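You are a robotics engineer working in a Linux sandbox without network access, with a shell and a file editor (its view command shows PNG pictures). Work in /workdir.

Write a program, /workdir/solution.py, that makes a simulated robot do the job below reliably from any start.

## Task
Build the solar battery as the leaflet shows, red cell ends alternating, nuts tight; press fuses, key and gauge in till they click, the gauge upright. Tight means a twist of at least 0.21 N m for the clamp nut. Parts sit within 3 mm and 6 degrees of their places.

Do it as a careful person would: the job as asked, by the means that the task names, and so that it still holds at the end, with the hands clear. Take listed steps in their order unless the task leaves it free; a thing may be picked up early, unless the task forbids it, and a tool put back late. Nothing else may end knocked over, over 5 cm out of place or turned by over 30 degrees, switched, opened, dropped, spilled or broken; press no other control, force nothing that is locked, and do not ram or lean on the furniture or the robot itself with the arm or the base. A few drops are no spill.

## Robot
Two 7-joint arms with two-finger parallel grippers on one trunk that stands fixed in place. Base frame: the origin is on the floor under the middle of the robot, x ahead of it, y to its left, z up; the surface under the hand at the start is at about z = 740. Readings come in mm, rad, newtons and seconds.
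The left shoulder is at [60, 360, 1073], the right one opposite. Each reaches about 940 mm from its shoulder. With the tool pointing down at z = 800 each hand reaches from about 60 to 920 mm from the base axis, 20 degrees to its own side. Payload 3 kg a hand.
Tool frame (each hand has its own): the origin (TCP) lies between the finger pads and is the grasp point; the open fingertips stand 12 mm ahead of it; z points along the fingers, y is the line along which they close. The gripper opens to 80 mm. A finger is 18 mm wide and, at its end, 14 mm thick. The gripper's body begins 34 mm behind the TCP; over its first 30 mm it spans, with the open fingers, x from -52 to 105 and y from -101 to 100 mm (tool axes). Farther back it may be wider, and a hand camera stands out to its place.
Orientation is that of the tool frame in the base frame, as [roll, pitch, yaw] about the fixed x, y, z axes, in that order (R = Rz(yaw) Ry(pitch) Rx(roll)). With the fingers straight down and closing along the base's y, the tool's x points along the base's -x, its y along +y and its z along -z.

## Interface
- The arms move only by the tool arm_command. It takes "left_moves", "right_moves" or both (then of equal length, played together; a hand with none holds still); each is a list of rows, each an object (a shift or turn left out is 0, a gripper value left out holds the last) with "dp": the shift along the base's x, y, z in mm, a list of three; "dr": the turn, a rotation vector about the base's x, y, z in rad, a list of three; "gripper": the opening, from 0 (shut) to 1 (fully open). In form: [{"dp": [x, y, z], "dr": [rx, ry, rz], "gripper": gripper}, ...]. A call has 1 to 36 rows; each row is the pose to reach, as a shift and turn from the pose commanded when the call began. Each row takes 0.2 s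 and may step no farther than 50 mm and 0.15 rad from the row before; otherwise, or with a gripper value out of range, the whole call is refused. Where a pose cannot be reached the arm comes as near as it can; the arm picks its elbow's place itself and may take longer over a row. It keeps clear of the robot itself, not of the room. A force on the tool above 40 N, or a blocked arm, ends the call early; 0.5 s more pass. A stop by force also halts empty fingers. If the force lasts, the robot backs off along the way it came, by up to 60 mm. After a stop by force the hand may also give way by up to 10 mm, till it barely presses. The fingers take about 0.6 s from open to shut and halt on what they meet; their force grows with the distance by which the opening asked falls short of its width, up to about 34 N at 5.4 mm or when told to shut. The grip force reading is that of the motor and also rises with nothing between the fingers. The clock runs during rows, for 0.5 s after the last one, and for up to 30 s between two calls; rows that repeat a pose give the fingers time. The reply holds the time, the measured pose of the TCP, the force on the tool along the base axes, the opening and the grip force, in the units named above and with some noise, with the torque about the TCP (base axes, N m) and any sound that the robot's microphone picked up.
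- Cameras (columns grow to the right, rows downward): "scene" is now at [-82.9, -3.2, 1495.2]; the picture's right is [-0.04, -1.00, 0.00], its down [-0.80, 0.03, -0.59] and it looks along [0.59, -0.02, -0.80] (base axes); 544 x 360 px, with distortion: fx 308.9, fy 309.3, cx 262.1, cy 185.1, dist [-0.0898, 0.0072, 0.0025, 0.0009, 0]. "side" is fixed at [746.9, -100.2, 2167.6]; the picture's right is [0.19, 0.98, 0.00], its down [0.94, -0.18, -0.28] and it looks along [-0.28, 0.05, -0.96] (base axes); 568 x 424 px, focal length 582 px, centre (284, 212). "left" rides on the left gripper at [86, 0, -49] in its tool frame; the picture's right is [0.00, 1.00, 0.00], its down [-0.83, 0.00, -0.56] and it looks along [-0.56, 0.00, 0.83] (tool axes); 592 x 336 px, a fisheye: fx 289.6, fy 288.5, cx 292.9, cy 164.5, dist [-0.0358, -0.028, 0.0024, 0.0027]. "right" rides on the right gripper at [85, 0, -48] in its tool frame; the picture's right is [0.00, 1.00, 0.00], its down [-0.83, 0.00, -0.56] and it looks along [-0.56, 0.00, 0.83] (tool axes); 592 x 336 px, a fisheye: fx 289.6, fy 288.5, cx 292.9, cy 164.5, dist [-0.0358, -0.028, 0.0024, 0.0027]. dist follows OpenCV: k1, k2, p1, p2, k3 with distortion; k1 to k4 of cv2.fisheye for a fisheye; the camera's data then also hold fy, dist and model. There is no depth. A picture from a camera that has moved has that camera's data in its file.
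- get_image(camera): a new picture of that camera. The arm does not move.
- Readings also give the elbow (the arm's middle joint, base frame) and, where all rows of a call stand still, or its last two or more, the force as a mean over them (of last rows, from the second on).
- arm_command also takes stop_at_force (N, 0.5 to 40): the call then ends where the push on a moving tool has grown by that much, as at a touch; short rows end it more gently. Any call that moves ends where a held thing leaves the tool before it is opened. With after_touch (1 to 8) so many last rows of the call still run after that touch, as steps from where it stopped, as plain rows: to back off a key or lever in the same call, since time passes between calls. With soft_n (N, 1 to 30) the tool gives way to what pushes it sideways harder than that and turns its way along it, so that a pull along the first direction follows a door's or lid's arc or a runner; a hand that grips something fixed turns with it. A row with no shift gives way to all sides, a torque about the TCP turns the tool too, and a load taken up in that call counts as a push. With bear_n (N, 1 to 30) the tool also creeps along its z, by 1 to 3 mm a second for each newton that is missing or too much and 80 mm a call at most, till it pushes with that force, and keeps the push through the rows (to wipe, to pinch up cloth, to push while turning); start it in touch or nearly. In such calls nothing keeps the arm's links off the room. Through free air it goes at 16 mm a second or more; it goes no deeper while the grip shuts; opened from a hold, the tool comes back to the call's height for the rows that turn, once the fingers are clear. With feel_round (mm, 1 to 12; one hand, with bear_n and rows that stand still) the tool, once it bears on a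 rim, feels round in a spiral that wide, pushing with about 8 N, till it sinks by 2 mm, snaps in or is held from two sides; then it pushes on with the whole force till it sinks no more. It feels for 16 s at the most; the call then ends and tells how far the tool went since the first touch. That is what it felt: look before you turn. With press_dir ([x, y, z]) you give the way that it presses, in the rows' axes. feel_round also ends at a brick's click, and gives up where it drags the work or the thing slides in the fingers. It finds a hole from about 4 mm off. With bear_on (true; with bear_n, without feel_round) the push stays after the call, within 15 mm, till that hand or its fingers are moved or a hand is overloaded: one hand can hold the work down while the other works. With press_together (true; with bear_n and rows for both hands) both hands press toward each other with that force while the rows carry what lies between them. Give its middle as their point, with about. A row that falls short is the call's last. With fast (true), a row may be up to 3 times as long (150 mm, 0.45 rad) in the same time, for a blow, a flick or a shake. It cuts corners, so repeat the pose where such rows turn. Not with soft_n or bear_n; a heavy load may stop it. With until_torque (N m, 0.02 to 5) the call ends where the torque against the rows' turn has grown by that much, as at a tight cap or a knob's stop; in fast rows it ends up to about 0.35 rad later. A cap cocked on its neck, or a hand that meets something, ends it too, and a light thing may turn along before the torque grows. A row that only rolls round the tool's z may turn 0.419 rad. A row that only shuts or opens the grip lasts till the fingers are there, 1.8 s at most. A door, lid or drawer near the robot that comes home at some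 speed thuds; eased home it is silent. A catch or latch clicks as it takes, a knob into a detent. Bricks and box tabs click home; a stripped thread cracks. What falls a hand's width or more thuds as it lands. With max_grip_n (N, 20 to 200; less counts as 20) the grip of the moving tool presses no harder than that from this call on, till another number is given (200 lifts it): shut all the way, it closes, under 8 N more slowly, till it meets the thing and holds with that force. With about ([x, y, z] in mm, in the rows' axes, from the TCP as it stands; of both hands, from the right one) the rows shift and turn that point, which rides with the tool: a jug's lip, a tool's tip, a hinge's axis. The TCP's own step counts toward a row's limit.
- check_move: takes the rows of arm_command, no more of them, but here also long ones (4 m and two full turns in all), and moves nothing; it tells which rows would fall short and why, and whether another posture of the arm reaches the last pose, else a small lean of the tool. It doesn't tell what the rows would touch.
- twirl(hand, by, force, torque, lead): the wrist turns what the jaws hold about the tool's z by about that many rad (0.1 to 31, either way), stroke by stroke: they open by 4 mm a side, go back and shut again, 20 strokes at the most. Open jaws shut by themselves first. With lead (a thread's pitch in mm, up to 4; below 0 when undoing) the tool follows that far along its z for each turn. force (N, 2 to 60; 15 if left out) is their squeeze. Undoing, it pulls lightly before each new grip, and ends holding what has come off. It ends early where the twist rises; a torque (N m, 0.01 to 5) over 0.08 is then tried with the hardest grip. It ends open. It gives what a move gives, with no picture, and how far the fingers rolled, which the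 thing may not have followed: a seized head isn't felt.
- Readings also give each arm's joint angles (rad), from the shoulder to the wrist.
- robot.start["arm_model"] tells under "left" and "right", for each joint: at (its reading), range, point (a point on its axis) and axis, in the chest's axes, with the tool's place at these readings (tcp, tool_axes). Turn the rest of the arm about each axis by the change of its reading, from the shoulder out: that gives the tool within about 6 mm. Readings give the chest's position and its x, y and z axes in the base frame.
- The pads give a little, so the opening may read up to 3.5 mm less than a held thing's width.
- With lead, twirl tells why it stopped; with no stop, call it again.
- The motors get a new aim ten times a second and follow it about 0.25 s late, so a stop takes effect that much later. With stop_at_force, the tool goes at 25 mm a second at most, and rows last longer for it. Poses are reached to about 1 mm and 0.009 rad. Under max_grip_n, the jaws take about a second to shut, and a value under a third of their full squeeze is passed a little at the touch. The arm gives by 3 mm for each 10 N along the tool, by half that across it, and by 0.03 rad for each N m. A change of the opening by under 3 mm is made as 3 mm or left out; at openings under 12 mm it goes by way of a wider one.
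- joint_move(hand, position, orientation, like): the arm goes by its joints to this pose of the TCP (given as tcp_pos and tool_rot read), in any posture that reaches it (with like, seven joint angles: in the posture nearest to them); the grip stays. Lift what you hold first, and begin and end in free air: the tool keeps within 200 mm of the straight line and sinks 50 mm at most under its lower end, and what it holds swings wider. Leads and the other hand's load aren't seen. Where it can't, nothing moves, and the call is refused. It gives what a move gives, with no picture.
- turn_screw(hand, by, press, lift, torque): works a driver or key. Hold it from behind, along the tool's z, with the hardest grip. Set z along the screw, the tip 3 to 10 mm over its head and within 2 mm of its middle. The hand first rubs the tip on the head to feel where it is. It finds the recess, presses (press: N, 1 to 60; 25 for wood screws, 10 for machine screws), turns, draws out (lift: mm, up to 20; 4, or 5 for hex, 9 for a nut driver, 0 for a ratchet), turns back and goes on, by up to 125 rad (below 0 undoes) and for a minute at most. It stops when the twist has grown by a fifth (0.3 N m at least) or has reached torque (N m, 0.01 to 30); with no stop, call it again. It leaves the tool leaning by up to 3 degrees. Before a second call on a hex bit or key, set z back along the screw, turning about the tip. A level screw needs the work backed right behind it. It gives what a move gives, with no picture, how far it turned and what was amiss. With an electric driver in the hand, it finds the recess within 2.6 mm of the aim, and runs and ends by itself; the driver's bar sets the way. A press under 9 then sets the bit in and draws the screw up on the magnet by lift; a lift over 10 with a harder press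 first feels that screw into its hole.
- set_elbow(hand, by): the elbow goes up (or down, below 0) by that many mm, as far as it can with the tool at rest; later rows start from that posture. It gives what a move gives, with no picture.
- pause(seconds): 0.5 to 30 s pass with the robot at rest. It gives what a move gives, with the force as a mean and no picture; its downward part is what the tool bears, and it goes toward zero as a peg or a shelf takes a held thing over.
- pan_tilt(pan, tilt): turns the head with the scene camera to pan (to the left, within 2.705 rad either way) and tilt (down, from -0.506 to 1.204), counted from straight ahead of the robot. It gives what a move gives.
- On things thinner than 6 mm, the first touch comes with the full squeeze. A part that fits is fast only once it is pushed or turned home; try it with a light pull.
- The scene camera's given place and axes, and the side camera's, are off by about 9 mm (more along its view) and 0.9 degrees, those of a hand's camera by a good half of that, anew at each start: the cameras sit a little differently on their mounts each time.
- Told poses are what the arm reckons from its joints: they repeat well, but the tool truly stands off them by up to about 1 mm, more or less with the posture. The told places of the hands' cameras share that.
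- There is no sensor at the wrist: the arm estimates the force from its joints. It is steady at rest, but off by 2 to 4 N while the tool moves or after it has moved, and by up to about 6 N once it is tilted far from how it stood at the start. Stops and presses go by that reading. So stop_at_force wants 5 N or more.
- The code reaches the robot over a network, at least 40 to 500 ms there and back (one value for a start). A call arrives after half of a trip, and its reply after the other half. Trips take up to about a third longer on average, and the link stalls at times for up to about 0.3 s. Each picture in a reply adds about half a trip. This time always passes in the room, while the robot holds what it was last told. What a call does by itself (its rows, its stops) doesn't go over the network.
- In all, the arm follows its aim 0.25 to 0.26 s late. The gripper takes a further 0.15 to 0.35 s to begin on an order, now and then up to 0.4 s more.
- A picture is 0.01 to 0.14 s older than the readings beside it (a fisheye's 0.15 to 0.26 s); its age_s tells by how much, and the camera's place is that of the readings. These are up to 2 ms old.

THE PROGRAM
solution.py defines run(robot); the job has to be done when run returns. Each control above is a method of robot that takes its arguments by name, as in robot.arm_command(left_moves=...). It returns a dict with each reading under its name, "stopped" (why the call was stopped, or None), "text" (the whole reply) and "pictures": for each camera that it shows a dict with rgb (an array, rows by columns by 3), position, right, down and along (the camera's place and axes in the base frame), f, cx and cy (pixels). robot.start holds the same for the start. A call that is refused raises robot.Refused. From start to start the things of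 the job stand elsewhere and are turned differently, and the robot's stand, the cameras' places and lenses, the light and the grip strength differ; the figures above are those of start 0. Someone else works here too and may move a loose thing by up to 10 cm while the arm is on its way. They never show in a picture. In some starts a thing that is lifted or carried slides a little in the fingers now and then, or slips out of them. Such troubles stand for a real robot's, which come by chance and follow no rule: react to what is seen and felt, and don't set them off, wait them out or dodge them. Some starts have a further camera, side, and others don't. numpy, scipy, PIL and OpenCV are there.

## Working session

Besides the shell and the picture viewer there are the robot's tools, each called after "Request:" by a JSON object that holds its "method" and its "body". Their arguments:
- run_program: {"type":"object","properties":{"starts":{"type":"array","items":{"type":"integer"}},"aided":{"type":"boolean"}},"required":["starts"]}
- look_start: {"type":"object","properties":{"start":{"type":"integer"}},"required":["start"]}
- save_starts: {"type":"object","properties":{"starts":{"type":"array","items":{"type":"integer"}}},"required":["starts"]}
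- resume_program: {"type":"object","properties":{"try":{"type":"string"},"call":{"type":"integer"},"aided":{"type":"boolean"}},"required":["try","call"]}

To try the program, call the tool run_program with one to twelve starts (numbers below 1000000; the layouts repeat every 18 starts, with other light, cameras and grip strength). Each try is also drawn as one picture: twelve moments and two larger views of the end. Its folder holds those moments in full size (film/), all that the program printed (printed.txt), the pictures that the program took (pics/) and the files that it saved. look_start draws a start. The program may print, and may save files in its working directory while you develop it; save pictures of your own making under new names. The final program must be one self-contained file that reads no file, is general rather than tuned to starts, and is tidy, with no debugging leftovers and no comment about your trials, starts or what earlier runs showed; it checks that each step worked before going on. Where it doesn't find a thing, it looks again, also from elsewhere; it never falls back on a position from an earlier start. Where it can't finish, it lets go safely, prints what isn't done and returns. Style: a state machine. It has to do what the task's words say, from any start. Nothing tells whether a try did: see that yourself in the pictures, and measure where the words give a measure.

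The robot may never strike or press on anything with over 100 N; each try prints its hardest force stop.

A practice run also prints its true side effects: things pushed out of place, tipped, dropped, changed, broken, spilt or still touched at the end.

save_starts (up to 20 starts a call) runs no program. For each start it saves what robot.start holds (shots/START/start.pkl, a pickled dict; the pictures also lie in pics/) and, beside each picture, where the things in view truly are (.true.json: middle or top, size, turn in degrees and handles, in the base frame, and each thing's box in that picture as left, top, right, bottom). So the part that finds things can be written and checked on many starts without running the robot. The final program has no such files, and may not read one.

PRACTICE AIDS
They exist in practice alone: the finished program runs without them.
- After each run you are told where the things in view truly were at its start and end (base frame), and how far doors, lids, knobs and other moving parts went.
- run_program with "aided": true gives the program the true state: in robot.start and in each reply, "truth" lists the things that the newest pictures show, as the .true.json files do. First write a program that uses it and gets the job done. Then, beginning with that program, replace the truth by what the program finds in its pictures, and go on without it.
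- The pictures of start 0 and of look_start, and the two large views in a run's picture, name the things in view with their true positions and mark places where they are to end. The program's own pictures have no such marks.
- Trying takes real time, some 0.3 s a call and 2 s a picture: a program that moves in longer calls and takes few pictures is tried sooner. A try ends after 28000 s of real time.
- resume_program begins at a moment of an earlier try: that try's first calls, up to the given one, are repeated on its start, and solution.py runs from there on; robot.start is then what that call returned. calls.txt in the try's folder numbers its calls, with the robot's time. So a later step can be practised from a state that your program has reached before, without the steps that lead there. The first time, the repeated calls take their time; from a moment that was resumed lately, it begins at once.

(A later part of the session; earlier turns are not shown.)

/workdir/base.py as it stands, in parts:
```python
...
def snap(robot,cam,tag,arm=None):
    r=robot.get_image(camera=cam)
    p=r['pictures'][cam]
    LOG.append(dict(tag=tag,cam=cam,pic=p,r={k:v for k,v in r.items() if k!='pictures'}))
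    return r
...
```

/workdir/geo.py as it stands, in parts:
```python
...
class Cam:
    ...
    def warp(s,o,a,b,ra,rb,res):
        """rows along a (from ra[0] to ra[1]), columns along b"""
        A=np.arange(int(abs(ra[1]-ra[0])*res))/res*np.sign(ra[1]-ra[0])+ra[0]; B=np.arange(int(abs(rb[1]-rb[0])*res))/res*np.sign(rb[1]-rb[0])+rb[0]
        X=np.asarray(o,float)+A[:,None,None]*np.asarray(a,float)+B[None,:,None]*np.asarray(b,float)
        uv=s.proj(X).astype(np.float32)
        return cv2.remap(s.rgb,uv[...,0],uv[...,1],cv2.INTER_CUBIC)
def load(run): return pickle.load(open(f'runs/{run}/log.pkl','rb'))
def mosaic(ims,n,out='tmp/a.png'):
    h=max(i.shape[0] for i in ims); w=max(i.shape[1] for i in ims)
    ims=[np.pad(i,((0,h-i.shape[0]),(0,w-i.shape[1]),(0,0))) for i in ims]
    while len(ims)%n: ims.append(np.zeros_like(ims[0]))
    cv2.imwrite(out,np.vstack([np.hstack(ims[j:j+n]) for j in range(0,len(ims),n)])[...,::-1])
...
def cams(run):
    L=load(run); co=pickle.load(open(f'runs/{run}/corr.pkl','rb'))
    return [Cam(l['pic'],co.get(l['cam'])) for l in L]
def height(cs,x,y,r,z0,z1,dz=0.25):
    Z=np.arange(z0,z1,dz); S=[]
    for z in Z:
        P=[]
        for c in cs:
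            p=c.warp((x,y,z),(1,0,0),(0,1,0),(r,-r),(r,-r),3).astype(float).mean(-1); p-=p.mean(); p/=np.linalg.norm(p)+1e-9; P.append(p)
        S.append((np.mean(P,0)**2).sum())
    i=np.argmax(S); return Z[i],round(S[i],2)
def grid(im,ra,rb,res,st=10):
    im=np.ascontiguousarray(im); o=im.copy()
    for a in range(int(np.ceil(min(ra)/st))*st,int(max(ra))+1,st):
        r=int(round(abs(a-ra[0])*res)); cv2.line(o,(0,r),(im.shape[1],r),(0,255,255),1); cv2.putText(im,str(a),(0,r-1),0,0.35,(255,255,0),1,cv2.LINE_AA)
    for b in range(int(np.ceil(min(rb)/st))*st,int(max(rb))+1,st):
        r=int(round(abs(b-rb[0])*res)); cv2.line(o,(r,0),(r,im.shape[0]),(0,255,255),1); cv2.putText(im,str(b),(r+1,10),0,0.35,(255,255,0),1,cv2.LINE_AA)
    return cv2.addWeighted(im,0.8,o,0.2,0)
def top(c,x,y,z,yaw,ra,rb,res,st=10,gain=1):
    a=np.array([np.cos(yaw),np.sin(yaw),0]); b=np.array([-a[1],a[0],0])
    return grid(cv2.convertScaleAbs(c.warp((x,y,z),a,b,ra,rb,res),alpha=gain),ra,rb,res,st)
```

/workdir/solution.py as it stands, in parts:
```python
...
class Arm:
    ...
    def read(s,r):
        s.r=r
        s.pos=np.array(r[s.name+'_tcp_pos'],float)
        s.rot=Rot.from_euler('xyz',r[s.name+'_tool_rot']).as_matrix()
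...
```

View /workdir/tmp/a.png

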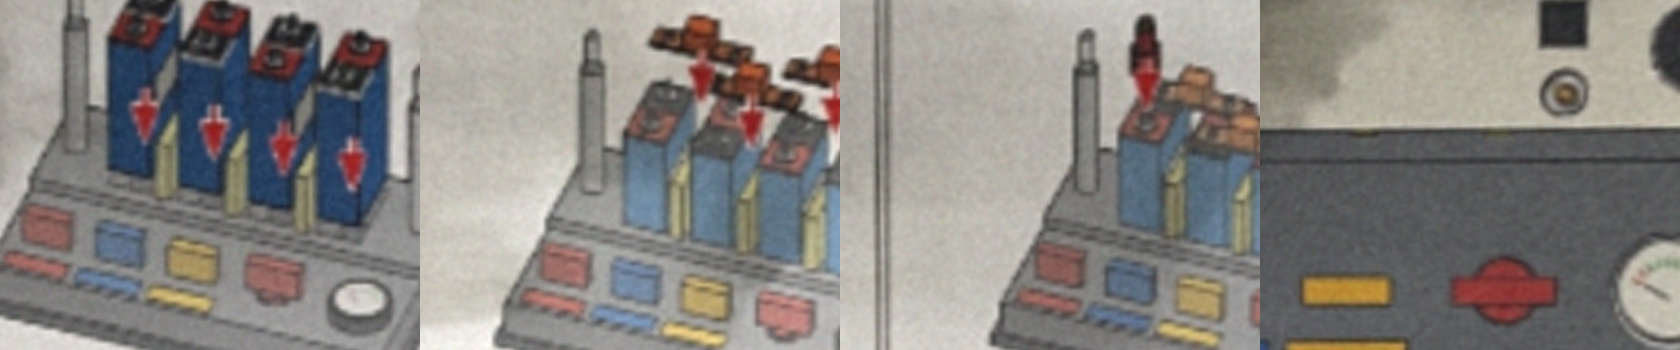

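View /workdir/tmp/b.png

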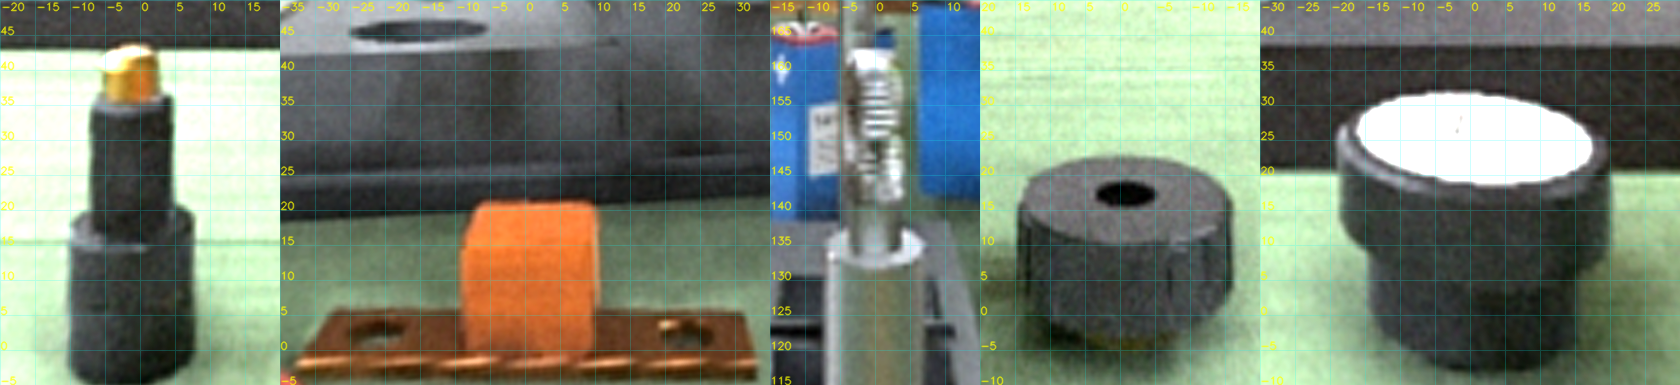

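```bash
cd /workdir
mkdir -p src; cat > src/a_geometry.py <<'E'
"""Builds the solar battery of the leaflet with two arms and their hand cameras.

Every thing is known by a model of boxes and cylinders. Colour finds a thing, its edges give its pose, and the same
models keep the hands clear. A state machine takes the parts in the leaflet's order and checks each one.
Lengths are in mm, angles in rad; a pose is a 4 x 4 matrix in the robot's base frame.
"""
import itertools
import math
from dataclasses import dataclass, field

import cv2
import numpy as np
from scipy import ndimage
from scipy.spatial import ConvexHull
from scipy.spatial.transform import Rotation

TABLE_Z = 740.0
PI = math.pi
X, Y, Z = np.eye(3)
DOWN = np.diag([-1.0, 1.0, -1.0])


# ---------------------------------------------------------------- geometry

def rot(vector):
    return cv2.Rodrigues(np.asarray(vector, float))[0]


def rotvec(matrix):
    return Rotation.from_matrix(matrix[:3, :3]).as_rotvec()


def pose(place=(0, 0, 0), axes=None):
    T = np.eye(4)
    T[:3, 3] = place
    if axes is not None:
        T[:3, :3] = axes
    return T


def inv(T):
    return pose(-T[:3, :3].T @ T[:3, 3], T[:3, :3].T)


def apply(T, points):
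    return np.asarray(points, float) @ T[:3, :3].T + T[:3, 3]


def shifted(T, by):
    return pose(T[:3, 3] + by, T[:3, :3])


def turned(T, by, about):
    R = rot(by)
    return pose(about + R @ (T[:3, 3] - about), R @ T[:3, :3])


def length(v):
    return np.sqrt(np.sum(np.square(v), axis=-1))


def unit(v):
    v = np.asarray(v, float)
    return v / np.maximum(length(v), 1e-9)[..., None]


def angle(a, b):
    return math.acos(float(np.clip(unit(a) @ unit(b), -1, 1)))


def wrap(a):
    return (a + PI) % (2 * PI) - PI


def swing(a, b):
    """The smallest turn that takes direction a to direction b."""
    return unit(np.cross(a, b)) * angle(a, b)


def heading(T):
    return math.atan2(T[1, 0], T[0, 0])


def spread(low, high, step):
    """The middles of the pieces, each about a step long, between low and high."""
    n = max(1, round((high - low) / step))
    return low + (np.arange(n) + 0.5) * (high - low) / n


def fenced(low, high, step):
    """Points at most a step apart from low to high, both included."""
    return np.linspace(low, high, max(1, math.ceil((high - low) / step)) + 1)


def lattice(*axes):
    return np.stack(np.meshgrid(*axes, indexing="ij"), -1).reshape(-1, len(axes))

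E
cat > src/b_models.py <<'E'

# ---------------------------------------------------------------- shapes

class Box:
    def __init__(self, x, y, z, colour=None):
        self.low, self.high = np.array([x, y, z], float).T
        self.middle, self.half = (self.low + self.high) / 2, (self.high - self.low) / 2
        self.colour = colour

    def distance(self, points):
        d = np.abs(points - self.middle) - self.half
        return length(np.maximum(d, 0)) + np.minimum(d.max(-1), 0)

    def span(self, start, way):
        """Where the lines start + t * way enter and leave."""
        way = np.where(np.abs(way) < 1e-9, 1e-9, way)
        a, b = (self.low - start) / way, (self.high - start) / way
        return np.minimum(a, b).max(-1), np.maximum(a, b).min(-1)

    def faces(self, step, spacing=spread):
        """Points on the surface, their normals and the area that each stands for."""
        for k, side in itertools.product(range(3), (-1, 1)):
            if self.half[k] == 0 and side < 0:
                continue
            axes = [spacing(lo, hi, step) for lo, hi in zip(self.low, self.high)]
            axes[k] = [self.middle[k] + side * self.half[k]]
            points = lattice(*axes)
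            area = 4 * np.prod(np.delete(self.half, k))
            if area > 0:
                yield points, np.tile(np.eye(3)[k] * side, (len(points), 1)), area / len(points)

    def edges(self, step):
        """Points on the edges, their tangents and the normals of the two faces that meet there."""
        flat = self.half[2] == 0
        for k, si, sj in itertools.product(range(3), (-1, 1), (-1, 1)):
            i, j = [n for n in range(3) if n != k]
            if self.half[k] < 1.5 or (flat and sj < 0):
                continue
            along = spread(self.low[k] + 0.7, self.high[k] - 0.7, step)
            points = np.tile(self.middle, (len(along), 1))
            points[:, k] = along
            points[:, i] += si * self.half[i]
            points[:, j] += sj * self.half[j]
            e = np.eye(3)
            yield [points] + [np.tile(v, (len(along), 1)) for v in (e[k], Z if flat else e[i] * si, e[j] * sj)]


class Cylinder:
    """Its axis is along z."""

    def __init__(self, diameter, z, colour=None, at=(0, 0)):
        self.radius, self.colour = diameter / 2, colour
        self.low = np.array([at[0] - self.radius, at[1] - self.radius, z[0]], float)
        self.high = np.array([at[0] + self.radius, at[1] + self.radius, z[1]], float)
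        self.middle, self.half = (self.low + self.high) / 2, (self.high - self.low) / 2

    def distance(self, points):
        q = points - self.middle
        d = np.stack([length(q[..., :2]) - self.radius, np.abs(q[..., 2]) - self.half[2]], -1)
        return length(np.maximum(d, 0)) + np.minimum(d.max(-1), 0)

    def span(self, start, way):
        q = start - self.middle
        a = np.maximum(np.sum(way[..., :2] ** 2, -1), 1e-9)
        b = np.sum(q[..., :2] * way[..., :2], -1)
        square = b * b - a * (np.sum(q[..., :2] ** 2, -1) - self.radius ** 2)
        root = np.sqrt(np.maximum(square, 0))
        rise = np.where(np.abs(way[..., 2]) < 1e-9, 1e-9, way[..., 2])
        lo, hi = (-self.half[2] - q[..., 2]) / rise, (self.half[2] - q[..., 2]) / rise
        enter = np.maximum((-b - root) / a, np.minimum(lo, hi))
        leave = np.minimum((-b + root) / a, np.maximum(lo, hi))
        return enter, np.where(square > 0, leave, -np.inf)

    def ring(self, radius, step):
        a = np.arange(n := max(8, round(2 * PI * radius / step))) * 2 * PI / n
        return np.stack([np.cos(a), np.sin(a), 0 * a], -1)

    def faces(self, step, spacing=spread):
        if self.half[2] > 0:
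            out, rise = self.ring(self.radius, step), spacing(-self.half[2], self.half[2], step)
            points = (self.middle + out * self.radius + rise[:, None, None] * Z).reshape(-1, 3)
            yield points, np.tile(out, (len(rise), 1)), 4 * PI * self.radius * self.half[2] / len(points)
        disc = lattice(*[spread(-self.radius, self.radius, min(step, self.radius))] * 2, [0])
        disc = disc[length(disc) < self.radius]
        for side in (1, -1) if self.half[2] > 0 else (1,):
            normals = np.tile(Z * side, (len(disc), 1))
            yield self.middle + disc + normals * self.half[2], normals, PI * self.radius ** 2 / len(disc)

    def edges(self, step):
        out = self.ring(self.radius, step)
        for side in (1, -1) if self.half[2] > 0 else (1,):
            cap = np.tile(Z * side, (len(out), 1))
            points = self.middle + out * self.radius + cap * self.half[2]
            yield [points, np.cross(Z, out), out if self.half[2] > 0 else cap, cap]

    def outline(self, eye, step):
        """The two lines along which the mantle is seen edge-on from the eye."""
        toward = (eye - self.middle) * [1, 1, 0]
        rise = spread(0.7 - self.half[2], self.half[2] - 0.7, step)
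        if self.half[2] < 1.5 or length(toward) < 1.2 * self.radius:
            return
        for side in (-1, 1):
            out = rot(Z * side * math.acos(self.radius / length(toward))) @ unit(toward)
            yield self.middle + out * self.radius + rise[:, None] * Z, np.tile(Z, (len(rise), 1)), out


def box(sx, sy, z, colour=None, at=(0, 0)):
    return Box((at[0] - sx / 2, at[0] + sx / 2), (at[1] - sy / 2, at[1] + sy / 2), z, colour)


def patch(sx, sy, z, colour, at=(0, 0)):
    return box(sx, sy, (z, z), colour, at)


def spot(diameter, z, colour, at=(0, 0)):
    return Cylinder(diameter, (z, z), colour, at)


@dataclass
class Grip:
    """A way to hold a part: the pads close along an axis on a point, and the fingers come from a range of sides."""
    point: tuple
    closing: np.ndarray
    width: float
    approach: np.ndarray
    leans: tuple = (0,)
    cost: float = 0.0


class Shape:
    """A rigid thing, upright as in the leaflet, with its origin under its middle.

    marks are flat patches and holes on faces that look up. rests are the turns in which it can lie, the usual one
    first. folds is the number of turns about z that leave it alike, 0 for a round thing.
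    """

    def __init__(self, name, solids, marks=(), step=2.5, folds=1, rests=((0, 0, 0),), grips=()):
        self.name, self.solids, self.marks, self.step = name, solids, marks, step
        self.folds, self.rests, self.grips = folds, [rot(r) for r in rests], grips
        self.low, self.high = np.min([s.low for s in solids], 0), np.max([s.high for s in solids], 0)
        self.middle, self.radius = (self.low + self.high) / 2, length(self.high - self.low) / 2
        self.colour = max(solids, key=lambda s: np.prod(s.half)).colour
        self.hull = np.vstack([p for s in solids for p, _, _ in s.faces(max(4, step), fenced)])
        self.hull = self.hull[self.distance(self.hull) > -0.1]

        edges = [np.vstack(c) for c in zip(*(e for s in (*solids, *marks) for e in s.edges(step)))]
        bare = self.distance(edges[0] + 0.3 * (edges[2] + edges[3])) > 0.1
        self.edge, self.tangent, self.face_a, self.face_b = (c[bare] for c in edges)

        skin = []
        for solid in (*solids, *marks):
            for points, normals, area in solid.faces(1.2 * step):
                keep = self.distance(points + 0.3 * normals) > 0.1
                for mark in marks[marks.index(solid) + 1:] if solid in marks else marks:
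                    keep &= mark.distance(points) > 0.05
                if solid.colour and keep.any():
                    n = keep.sum()
                    skin.append((points[keep], normals[keep], np.full(n, area), np.full(n, COLOURS.index(solid.colour))))
        self.skin, self.normal, self.area, self.paint = (np.concatenate(c) for c in zip(*skin))

    def distance(self, points):
        return np.min([s.distance(points) for s in self.solids], 0)

    def hides(self, points, eye):
        """Which points (in the shape's frame) it hides from the eye."""
        way, hidden = eye - points, np.zeros(len(points), bool)
        for solid in self.solids:
            enter, leave = solid.span(points, way)
            hidden |= (leave > np.maximum(enter, 0)) & (enter < 1)
        return hidden

    def contours(self, eye):
        """The points on edges and outlines that the eye sees, and their tangents, in the shape's frame."""
        look = unit(eye - self.edge)
        a, b = np.sum(look * self.face_a, 1), np.sum(look * self.face_b, 1)
        facing = np.maximum(a, b) > 0.12
        points, tangents = [self.edge[facing]], [self.tangent[facing]]
        lifted = [(self.edge + 0.3 * (self.face_a + self.face_b))[facing]]
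        for solid in self.solids:
            if isinstance(solid, Cylinder):
                for line, along, out in solid.outline(eye, self.step):
                    points.append(line)
                    tangents.append(along)
                    lifted.append(line + 0.3 * out)
        seen = ~self.hides(np.vstack(lifted), eye)
        return np.vstack(points)[seen], np.vstack(tangents)[seen]

    def twins(self):
        """The turns about z that leave the shape alike; a round one gets a selection."""
        n = self.folds or 24
        return [pose(axes=rot(Z * 2 * PI * k / n)) for k in range(n)]


# ---------------------------------------------------------------- the things of the job

COLOURS = ["table", "red", "orange", "yellow", "lime", "blue", "wood", "black", "grey", "white"]

DECK, FLOOR, SHOULDER = 32.0, 5.0, 135.0
SOCKET_X = -80.0
FUSE_Y = {"red": 98.0, "blue": 52.0, "yellow": 6.0}
KEY_Y, GAUGE_Y = -46.0, -100.0
POCKET_Y, SLOT_Y, ROD_Y = (66.0, 22.0, -22.0, -66.0), (44.0, 0.0, -44.0), (110.0, -110.0)
POST_X, WASHER_TOP = 15.0, 107.0

CASE = Shape("case", [
    Box((-113, -37), (-125, 125), (5, DECK), "grey"), Box((-37, 37), (-125, 125), (5, 40), "grey"),
    Box((-116, 40), (-128, 128), (0, 5)),
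    *[Cylinder(14, (40, SHOULDER), at=(0, y)) for y in ROD_Y],
    *[Cylinder(8, (SHOULDER, 162), at=(0, y)) for y in ROD_Y]], [
    *[patch(53.6, 28.6, 40, "black", (0, y)) for y in POCKET_Y],
    *[patch(59.4, 9.4, 40, "black", (0, y)) for y in SLOT_Y],
    *[patch(4, 23, DECK, "black", (SOCKET_X, y)) for y in FUSE_Y.values()],
    *[patch(13, 40, DECK, colour, (SOCKET_X - 23, y)) for colour, y in FUSE_Y.items()],
    spot(12.8, DECK, "black", (SOCKET_X, KEY_Y)), spot(30.8, DECK, "black", (SOCKET_X, GAUGE_Y))], step=5)
BLOCK = Shape("wooden block", [box(46, 180, (0, 23), "wood")], step=5, folds=2)
RACK = Shape("rack", [box(76, 130, (0, 20), "wood")], step=5, folds=2)
LEAFLET = Shape("leaflet", [box(270, 400, (0, 4), "white")], step=10, rests=[(0, -PI / 3, 0)])

FUSES = {colour: Shape(
    colour + " fuse", [box(9, 29, (12, 34), colour), box(2, 8, (0, 12), at=(0, 7)), box(2, 8, (0, 12), at=(0, -7))],
    step=2, folds=2, rests=[(0, PI / 2, 0), (PI / 2, 0, 0), (PI, 0, 0)]) for colour in FUSE_Y}
KEY = Shape(
    "key", [box(10, 34, (19, 37), "red"), Cylinder(22, (16, 19), "red"), Cylinder(12, (0, 16), "red")],
    step=2, folds=2, rests=[(0, 1.89, 0), (PI / 2, 0, 0), (PI, 0, 0)])
GAUGE = Shape(
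    "gauge", [Cylinder(38, (14, 26), "black"), Cylinder(30, (0, 14), "black")], [spot(33, 26, "white")],
    folds=0, rests=[(0, 0, 0), (PI, 0, 0), (0, PI / 2, 0)])
INSULATOR = Shape(
    "insulating plate", [box(58, 8, (0, 75), "lime")], step=4, folds=2, rests=[(0, 0, 0), (PI / 2, 0, 0)])
CELL = Shape(
    "cell", [box(52, 27, (0, 105), "blue"),
             *[Cylinder(14, (105, WASHER_TOP), at=(x, 0)) for x in (-POST_X, POST_X)],
             *[Cylinder(6, (WASHER_TOP, 117), at=(x, 0)) for x in (-POST_X, POST_X)]],
    [patch(26, 27, 105, "red", (-13, 0)), patch(26, 27, 105, "black", (13, 0))], step=3.5,
    rests=[(0, 0, 0), (PI / 2, 0, 0), (-PI / 2, 0, 0), (0, PI / 2, 0), (0, -PI / 2, 0)])
LINK = Shape(
    "link", [box(14, 18, (3, 19), "orange"), box(15, 62, (0, 3), "orange")],
    [spot(8.2, 3, None, (0, y)) for y in (-22, 22)], step=2, folds=2,
    rests=[(0, 0, 0), (0, PI / 2, 0), (0, PI, 0)])
TERMINALS = {colour: Shape(
    colour + " terminal", [Cylinder(18, (0, 17), colour), Cylinder(12, (17, 35), colour), Cylinder(8, (35, 42))],
    step=2, folds=0, rests=[(0, 0, 0), (0, PI / 2, 0)]) for colour in ("red", "black")}
PRESSURE_PLATE = Shape(
    "pressure plate", [box(54, 248, (0, 12), "white")],
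    [*[spot(10, 12, None, (0, y)) for y in ROD_Y], *[spot(16, 12, None, (-POST_X, y)) for y in (66, -66)],
     patch(16, 16, 12, "red", (10, 66)), patch(16, 16, 12, "black", (10, -66))], step=4)
NUT = Shape(
    "nut", [Cylinder(30, (4, 17), "black"), Cylinder(18, (0, 4))], [spot(8.8, 17, "black")],
    step=2, folds=0, rests=[(0, 0, 0), (PI, 0, 0), (0, PI / 2, 0)])


@dataclass(eq=False)
class Thing:
    shape: Shape
    T: np.ndarray
    fitted: bool = False
    quality: float = 0.0

    @property
    def middle(self):
        return apply(self.T, self.shape.middle)

    def hides(self, points, eye):
        way = eye - points
        t = np.clip(np.sum((self.middle - points) * way, 1) / np.sum(way * way, 1), 0, 1)
        near = length(points + t[:, None] * way - self.middle) < self.shape.radius
        if near.any():
            back = inv(self.T)
            near[near] = self.shape.hides(apply(back, points[near]), apply(back, eye))
        return near

E
cat > dev.py <<'E'
import glob,pickle,sys,time
_src=''.join(open(f).read() for f in sorted(glob.glob('/workdir/src/*.py')))
open('/workdir/tmp/_all.py','w').write(_src)
exec(compile(_src,'/workdir/tmp/_all.py','exec'))
from geo import mosaic,lab,grid
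np.set_printoptions(precision=2,suppress=True,linewidth=170)
E
python3 - <<'E'
from geo import *
C=cams('004_start0'); C3=cams('003_start0')
print(height([C[i] for i in (13,14,15)],558,-290,16,750,780), height([C3[i] for i in (24,26,28,32,33)],385,230,14,745,775),height([C3[i] for i in (24,26,28,32,33)],415,170,14,745,775))
import math
o=np.array([746.5,18.3,837.3]); n=np.array([-0.86016,-0.11749,0.4963]); yw=math.atan2(.11749,.86016)
a=np.array([-math.sin(yw),math.cos(yw),0]); b=np.cross(a,n); b*=np.sign(b[2])
L=load('002_start0'); co=pickle.load(open('runs/003_start0/corr.pkl','rb'))
c=Cam(L[0]['pic'],co['right'])
ims=[top(C[13],558,-285,763,0.02,(45,-45),(110,-110),3.6),top(C3[32],415,230,756,np.radians(-2),(50,-50),(90,-90),3.3,gain=1.4),grid(c.warp(o,b,a,(200,-140),(240,-240),1.6),(200,-140),(240,-240),1.6,20),top(C3[10],342,13,752,np.radians(-1),(40,-40),(130,-10),5.6)]
mosaic(ims,2)
E
```

```text
(np.float64(761.75), np.float64(0.92)) (np.float64(756.75), np.float64(0.34)) (np.float64(763.75), np.float64(0.47))
```

View /workdir/tmp/a.png

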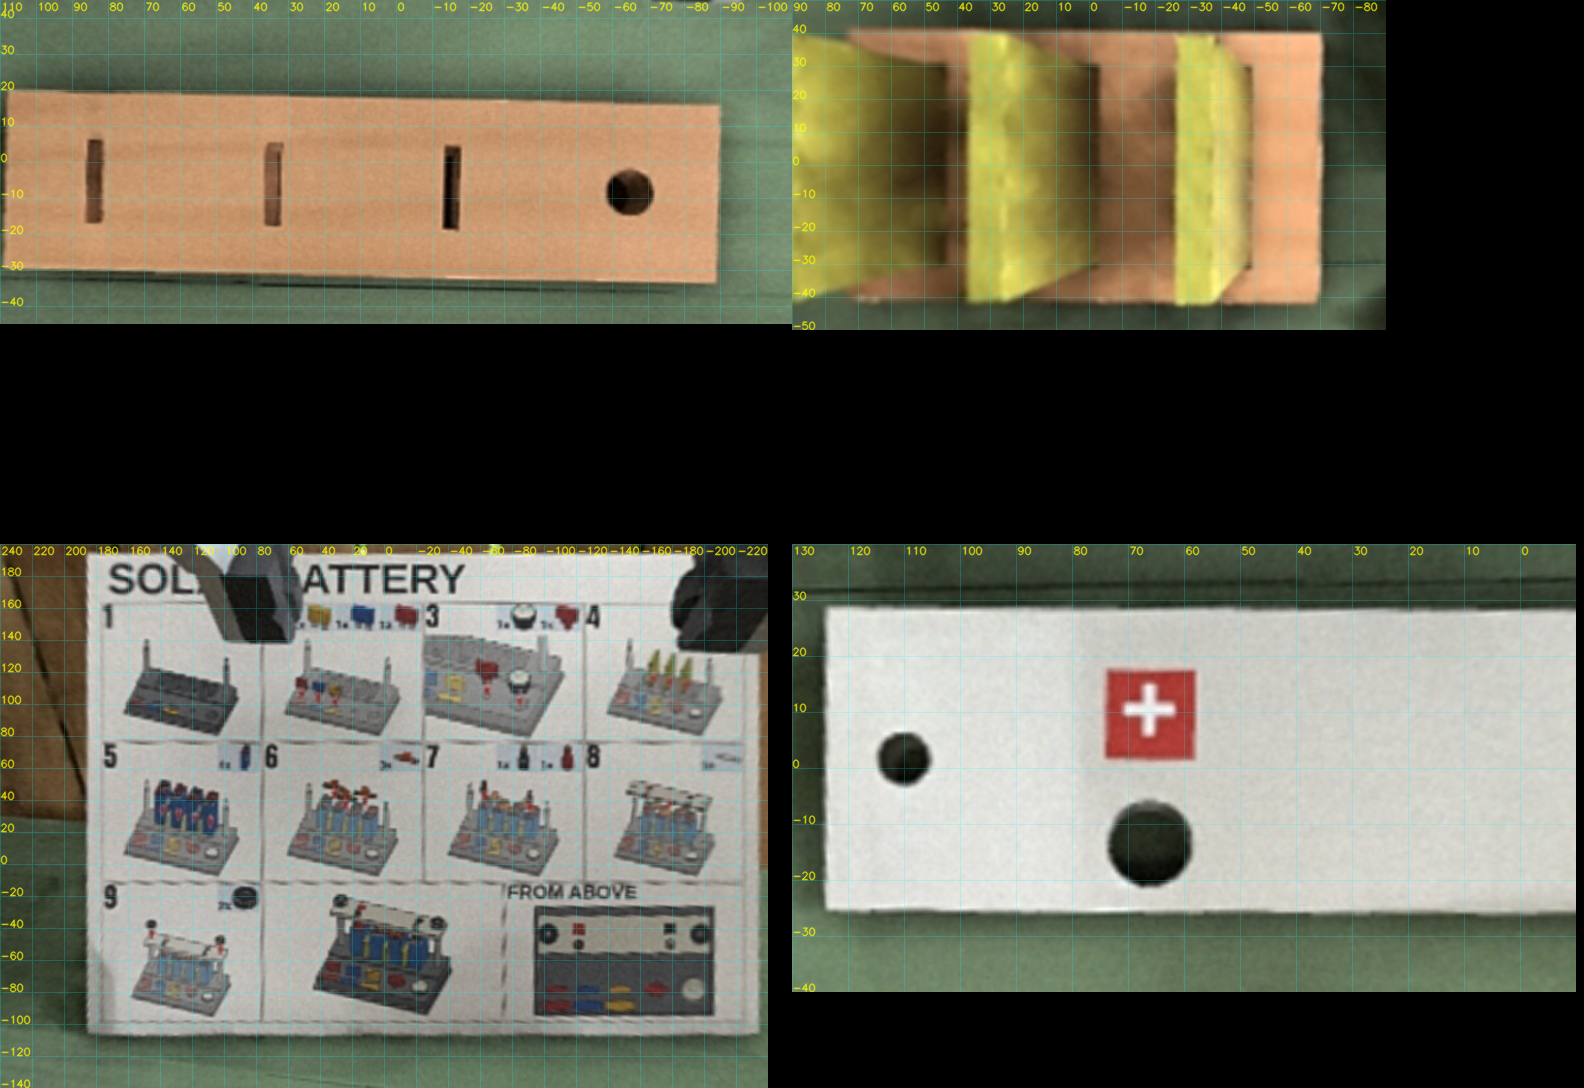

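```bash
cd /workdir; python3 - <<'E'
s=open('src/b_models.py').read()
s=s.replace('''[box(46, 180, (0, 23), "wood")], step=5, folds=2)''','''[box(50, 200, (0, 22), "wood")], step=5, folds=2)''')
s=s.replace('box(76, 130, (0, 20), "wood")','box(80, 140, (0, 20), "wood")')
s=s.replace('box(270, 400, (0, 4), "white")','box(300, 420, (0, 4), "white")')
s=s.replace('spot(10, 12, None','spot(9.6, 12, None').replace('spot(16, 12, None','spot(15, 12, None').replace('"red", (10, 66)','"red", (8, 66)').replace('"black", (10, -66)','"black", (8, -66)')
open('src/b_models.py','w').write(s)
from geo import *
import json
np.set_printoptions(precision=2,suppress=True,linewidth=200)
for i in range(0,18,2):
    s=pickle.load(open(f'shots/{i}/start.pkl','rb'))['pictures']
    o=[]
    for c in ('scene','right','left'):
        im=s[c]['rgb']; h=cv2.cvtColor(im,cv2.COLOR_RGB2HSV_FULL).astype(float); H=h[...,0]*360/256
        m=(H>80)&(H<160)&(h[...,1]>35)&(h[...,2]>30)&(h[...,2]<200)
        t=np.median(im[m],0); o.append(f"{t[1]:4.0f} {np.log(t[0]/t[1]):.2f} {np.log(t[2]/t[1]):.2f} {m.mean():.2f}")
        if c=='scene':
            T=json.load(open(f'shots/{i}/pics/000_scene.true.json'))['things']
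            b=[t for t in T if t['name']=='pressure plate'][0]['box']; w=np.median(im[(b[1]+b[3])//2-1:(b[1]+b[3])//2+2,(b[0]+b[2])//2-8:(b[0]+b[2])//2+8].reshape(-1,3),0)
            o.append(f"white {w[1]:4.0f} {np.log(w[0]/w[1]):.2f} {np.log(w[2]/w[1]):.2f}")
    print(i,' | '.join(o))
for l in load('003_start0')[:16:2]:
    im=l['pic']['rgb']; h=cv2.cvtColor(im,cv2.COLOR_RGB2HSV_FULL).astype(float); H=h[...,0]*360/256
    m=(H>80)&(H<160)&(h[...,1]>35)&(h[...,2]>30)&(h[...,2]<200)
    t=np.median(im[m],0); print(f"{t[1]:4.0f} {np.log(t[0]/t[1]):.2f} {np.log(t[2]/t[1]):.2f} {m.mean():.2f}",end=' | ')
print()
L=load('003_start0')
for n,i,x,y in [('grey',6,330,290),('black',6,430,210),('white',6,430,455),('red',6,275,368),('blue',6,195,255),('lime',6,170,350),('wood',6,730,200),('orange',6,701,298),('yellow',6,418,365),('nut',13,785,220),('term',13,575,305),('redterm',13,372,220),('fuse',13,300,380)]:
    im=L[i]['pic']['rgb'][::-1,::-1]; t=im[int(y/1.5)-1:int(y/1.5)+2,int(x/1.5)-1:int(x/1.5)+2].mean((0,1)); print(n,t,np.log((t[[0,2]]+10)/(t[1]+10)))
E
```

```text
0  104 -0.18 -0.27 0.27 | white  187 0.01 -0.05 |  103 -0.18 -0.25 0.38 |   81 -0.16 -0.28 0.45
2  121 -0.12 -0.34 0.12 | white  194 0.08 -0.07 |  117 -0.16 -0.30 0.40 |   98 -0.15 -0.31 0.44
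4  113 -0.13 -0.37 0.19 | white  191 0.06 -0.11 |  110 -0.13 -0.41 0.16 |   98 -0.20 -0.32 0.53
6  104 -0.18 -0.31 0.19 | white  191 0.01 -0.04 |   96 -0.19 -0.30 0.41 |   96 -0.25 -0.27 0.46
8   94 -0.14 -0.40 0.12 | white  165 0.08 -0.14 |   97 -0.21 -0.34 0.46 |   91 -0.14 -0.42 0.38
10   88 -0.19 -0.30 0.24 | white  164 0.03 -0.04 |  101 -0.21 -0.28 0.47 |   90 -0.20 -0.31 0.45
12  110 -0.18 -0.31 0.17 | white  208 -0.00 -0.04 |  106 -0.19 -0.26 0.46 |  112 -0.14 -0.32 0.42
14   79 -0.18 -0.33 0.16 | white  150 0.03 -0.04 |  111 -0.18 -0.29 0.45 |   97 -0.21 -0.27 0.51
16  117 -0.17 -0.36 0.22 | white  203 0.04 -0.09 |  105 -0.19 -0.34 0.43 |  110 -0.16 -0.37 0.42
 115 -0.18 -0.25 0.42 |  116 -0.18 -0.24 0.34 |  123 -0.18 -0.24 0.27 |  110 -0.18 -0.25 0.43 |  117 -0.18 -0.24 0.32 |  128 -0.18 -0.26 0.40 |  115 -0.18 -0.25 0.55 |  142 -0.19 -0.25 0.72 | 
grey [118.33 123.22 130.67] [-0.04  0.05]
black [16.33 17.78 16.22] [-0.05 -0.06]
white [219.89 220.67 211.33] [-0.   -0.04]
red [220.11 143.56 138.67] [ 0.4  -0.03]
blue [ 41.78 100.44 166.22] [-0.76  0.47]
lime [174.56 170.89  77.11] [ 0.02 -0.73]
wood [215.56 162.44 123.67] [ 0.27 -0.25]
orange [232.   130.89  81.22] [ 0.54 -0.43]
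yellow [234.89 191.89  63.  ] [ 0.19 -1.02]
nut [14.56 16.33 12.11] [-0.07 -0.17]
term [29.   33.   29.78] [-0.1  -0.08]
redterm [120.33  37.56  29.22] [ 1.01 -0.19]
fuse [ 46.22  98.67 184.78] [-0.66  0.58]
```

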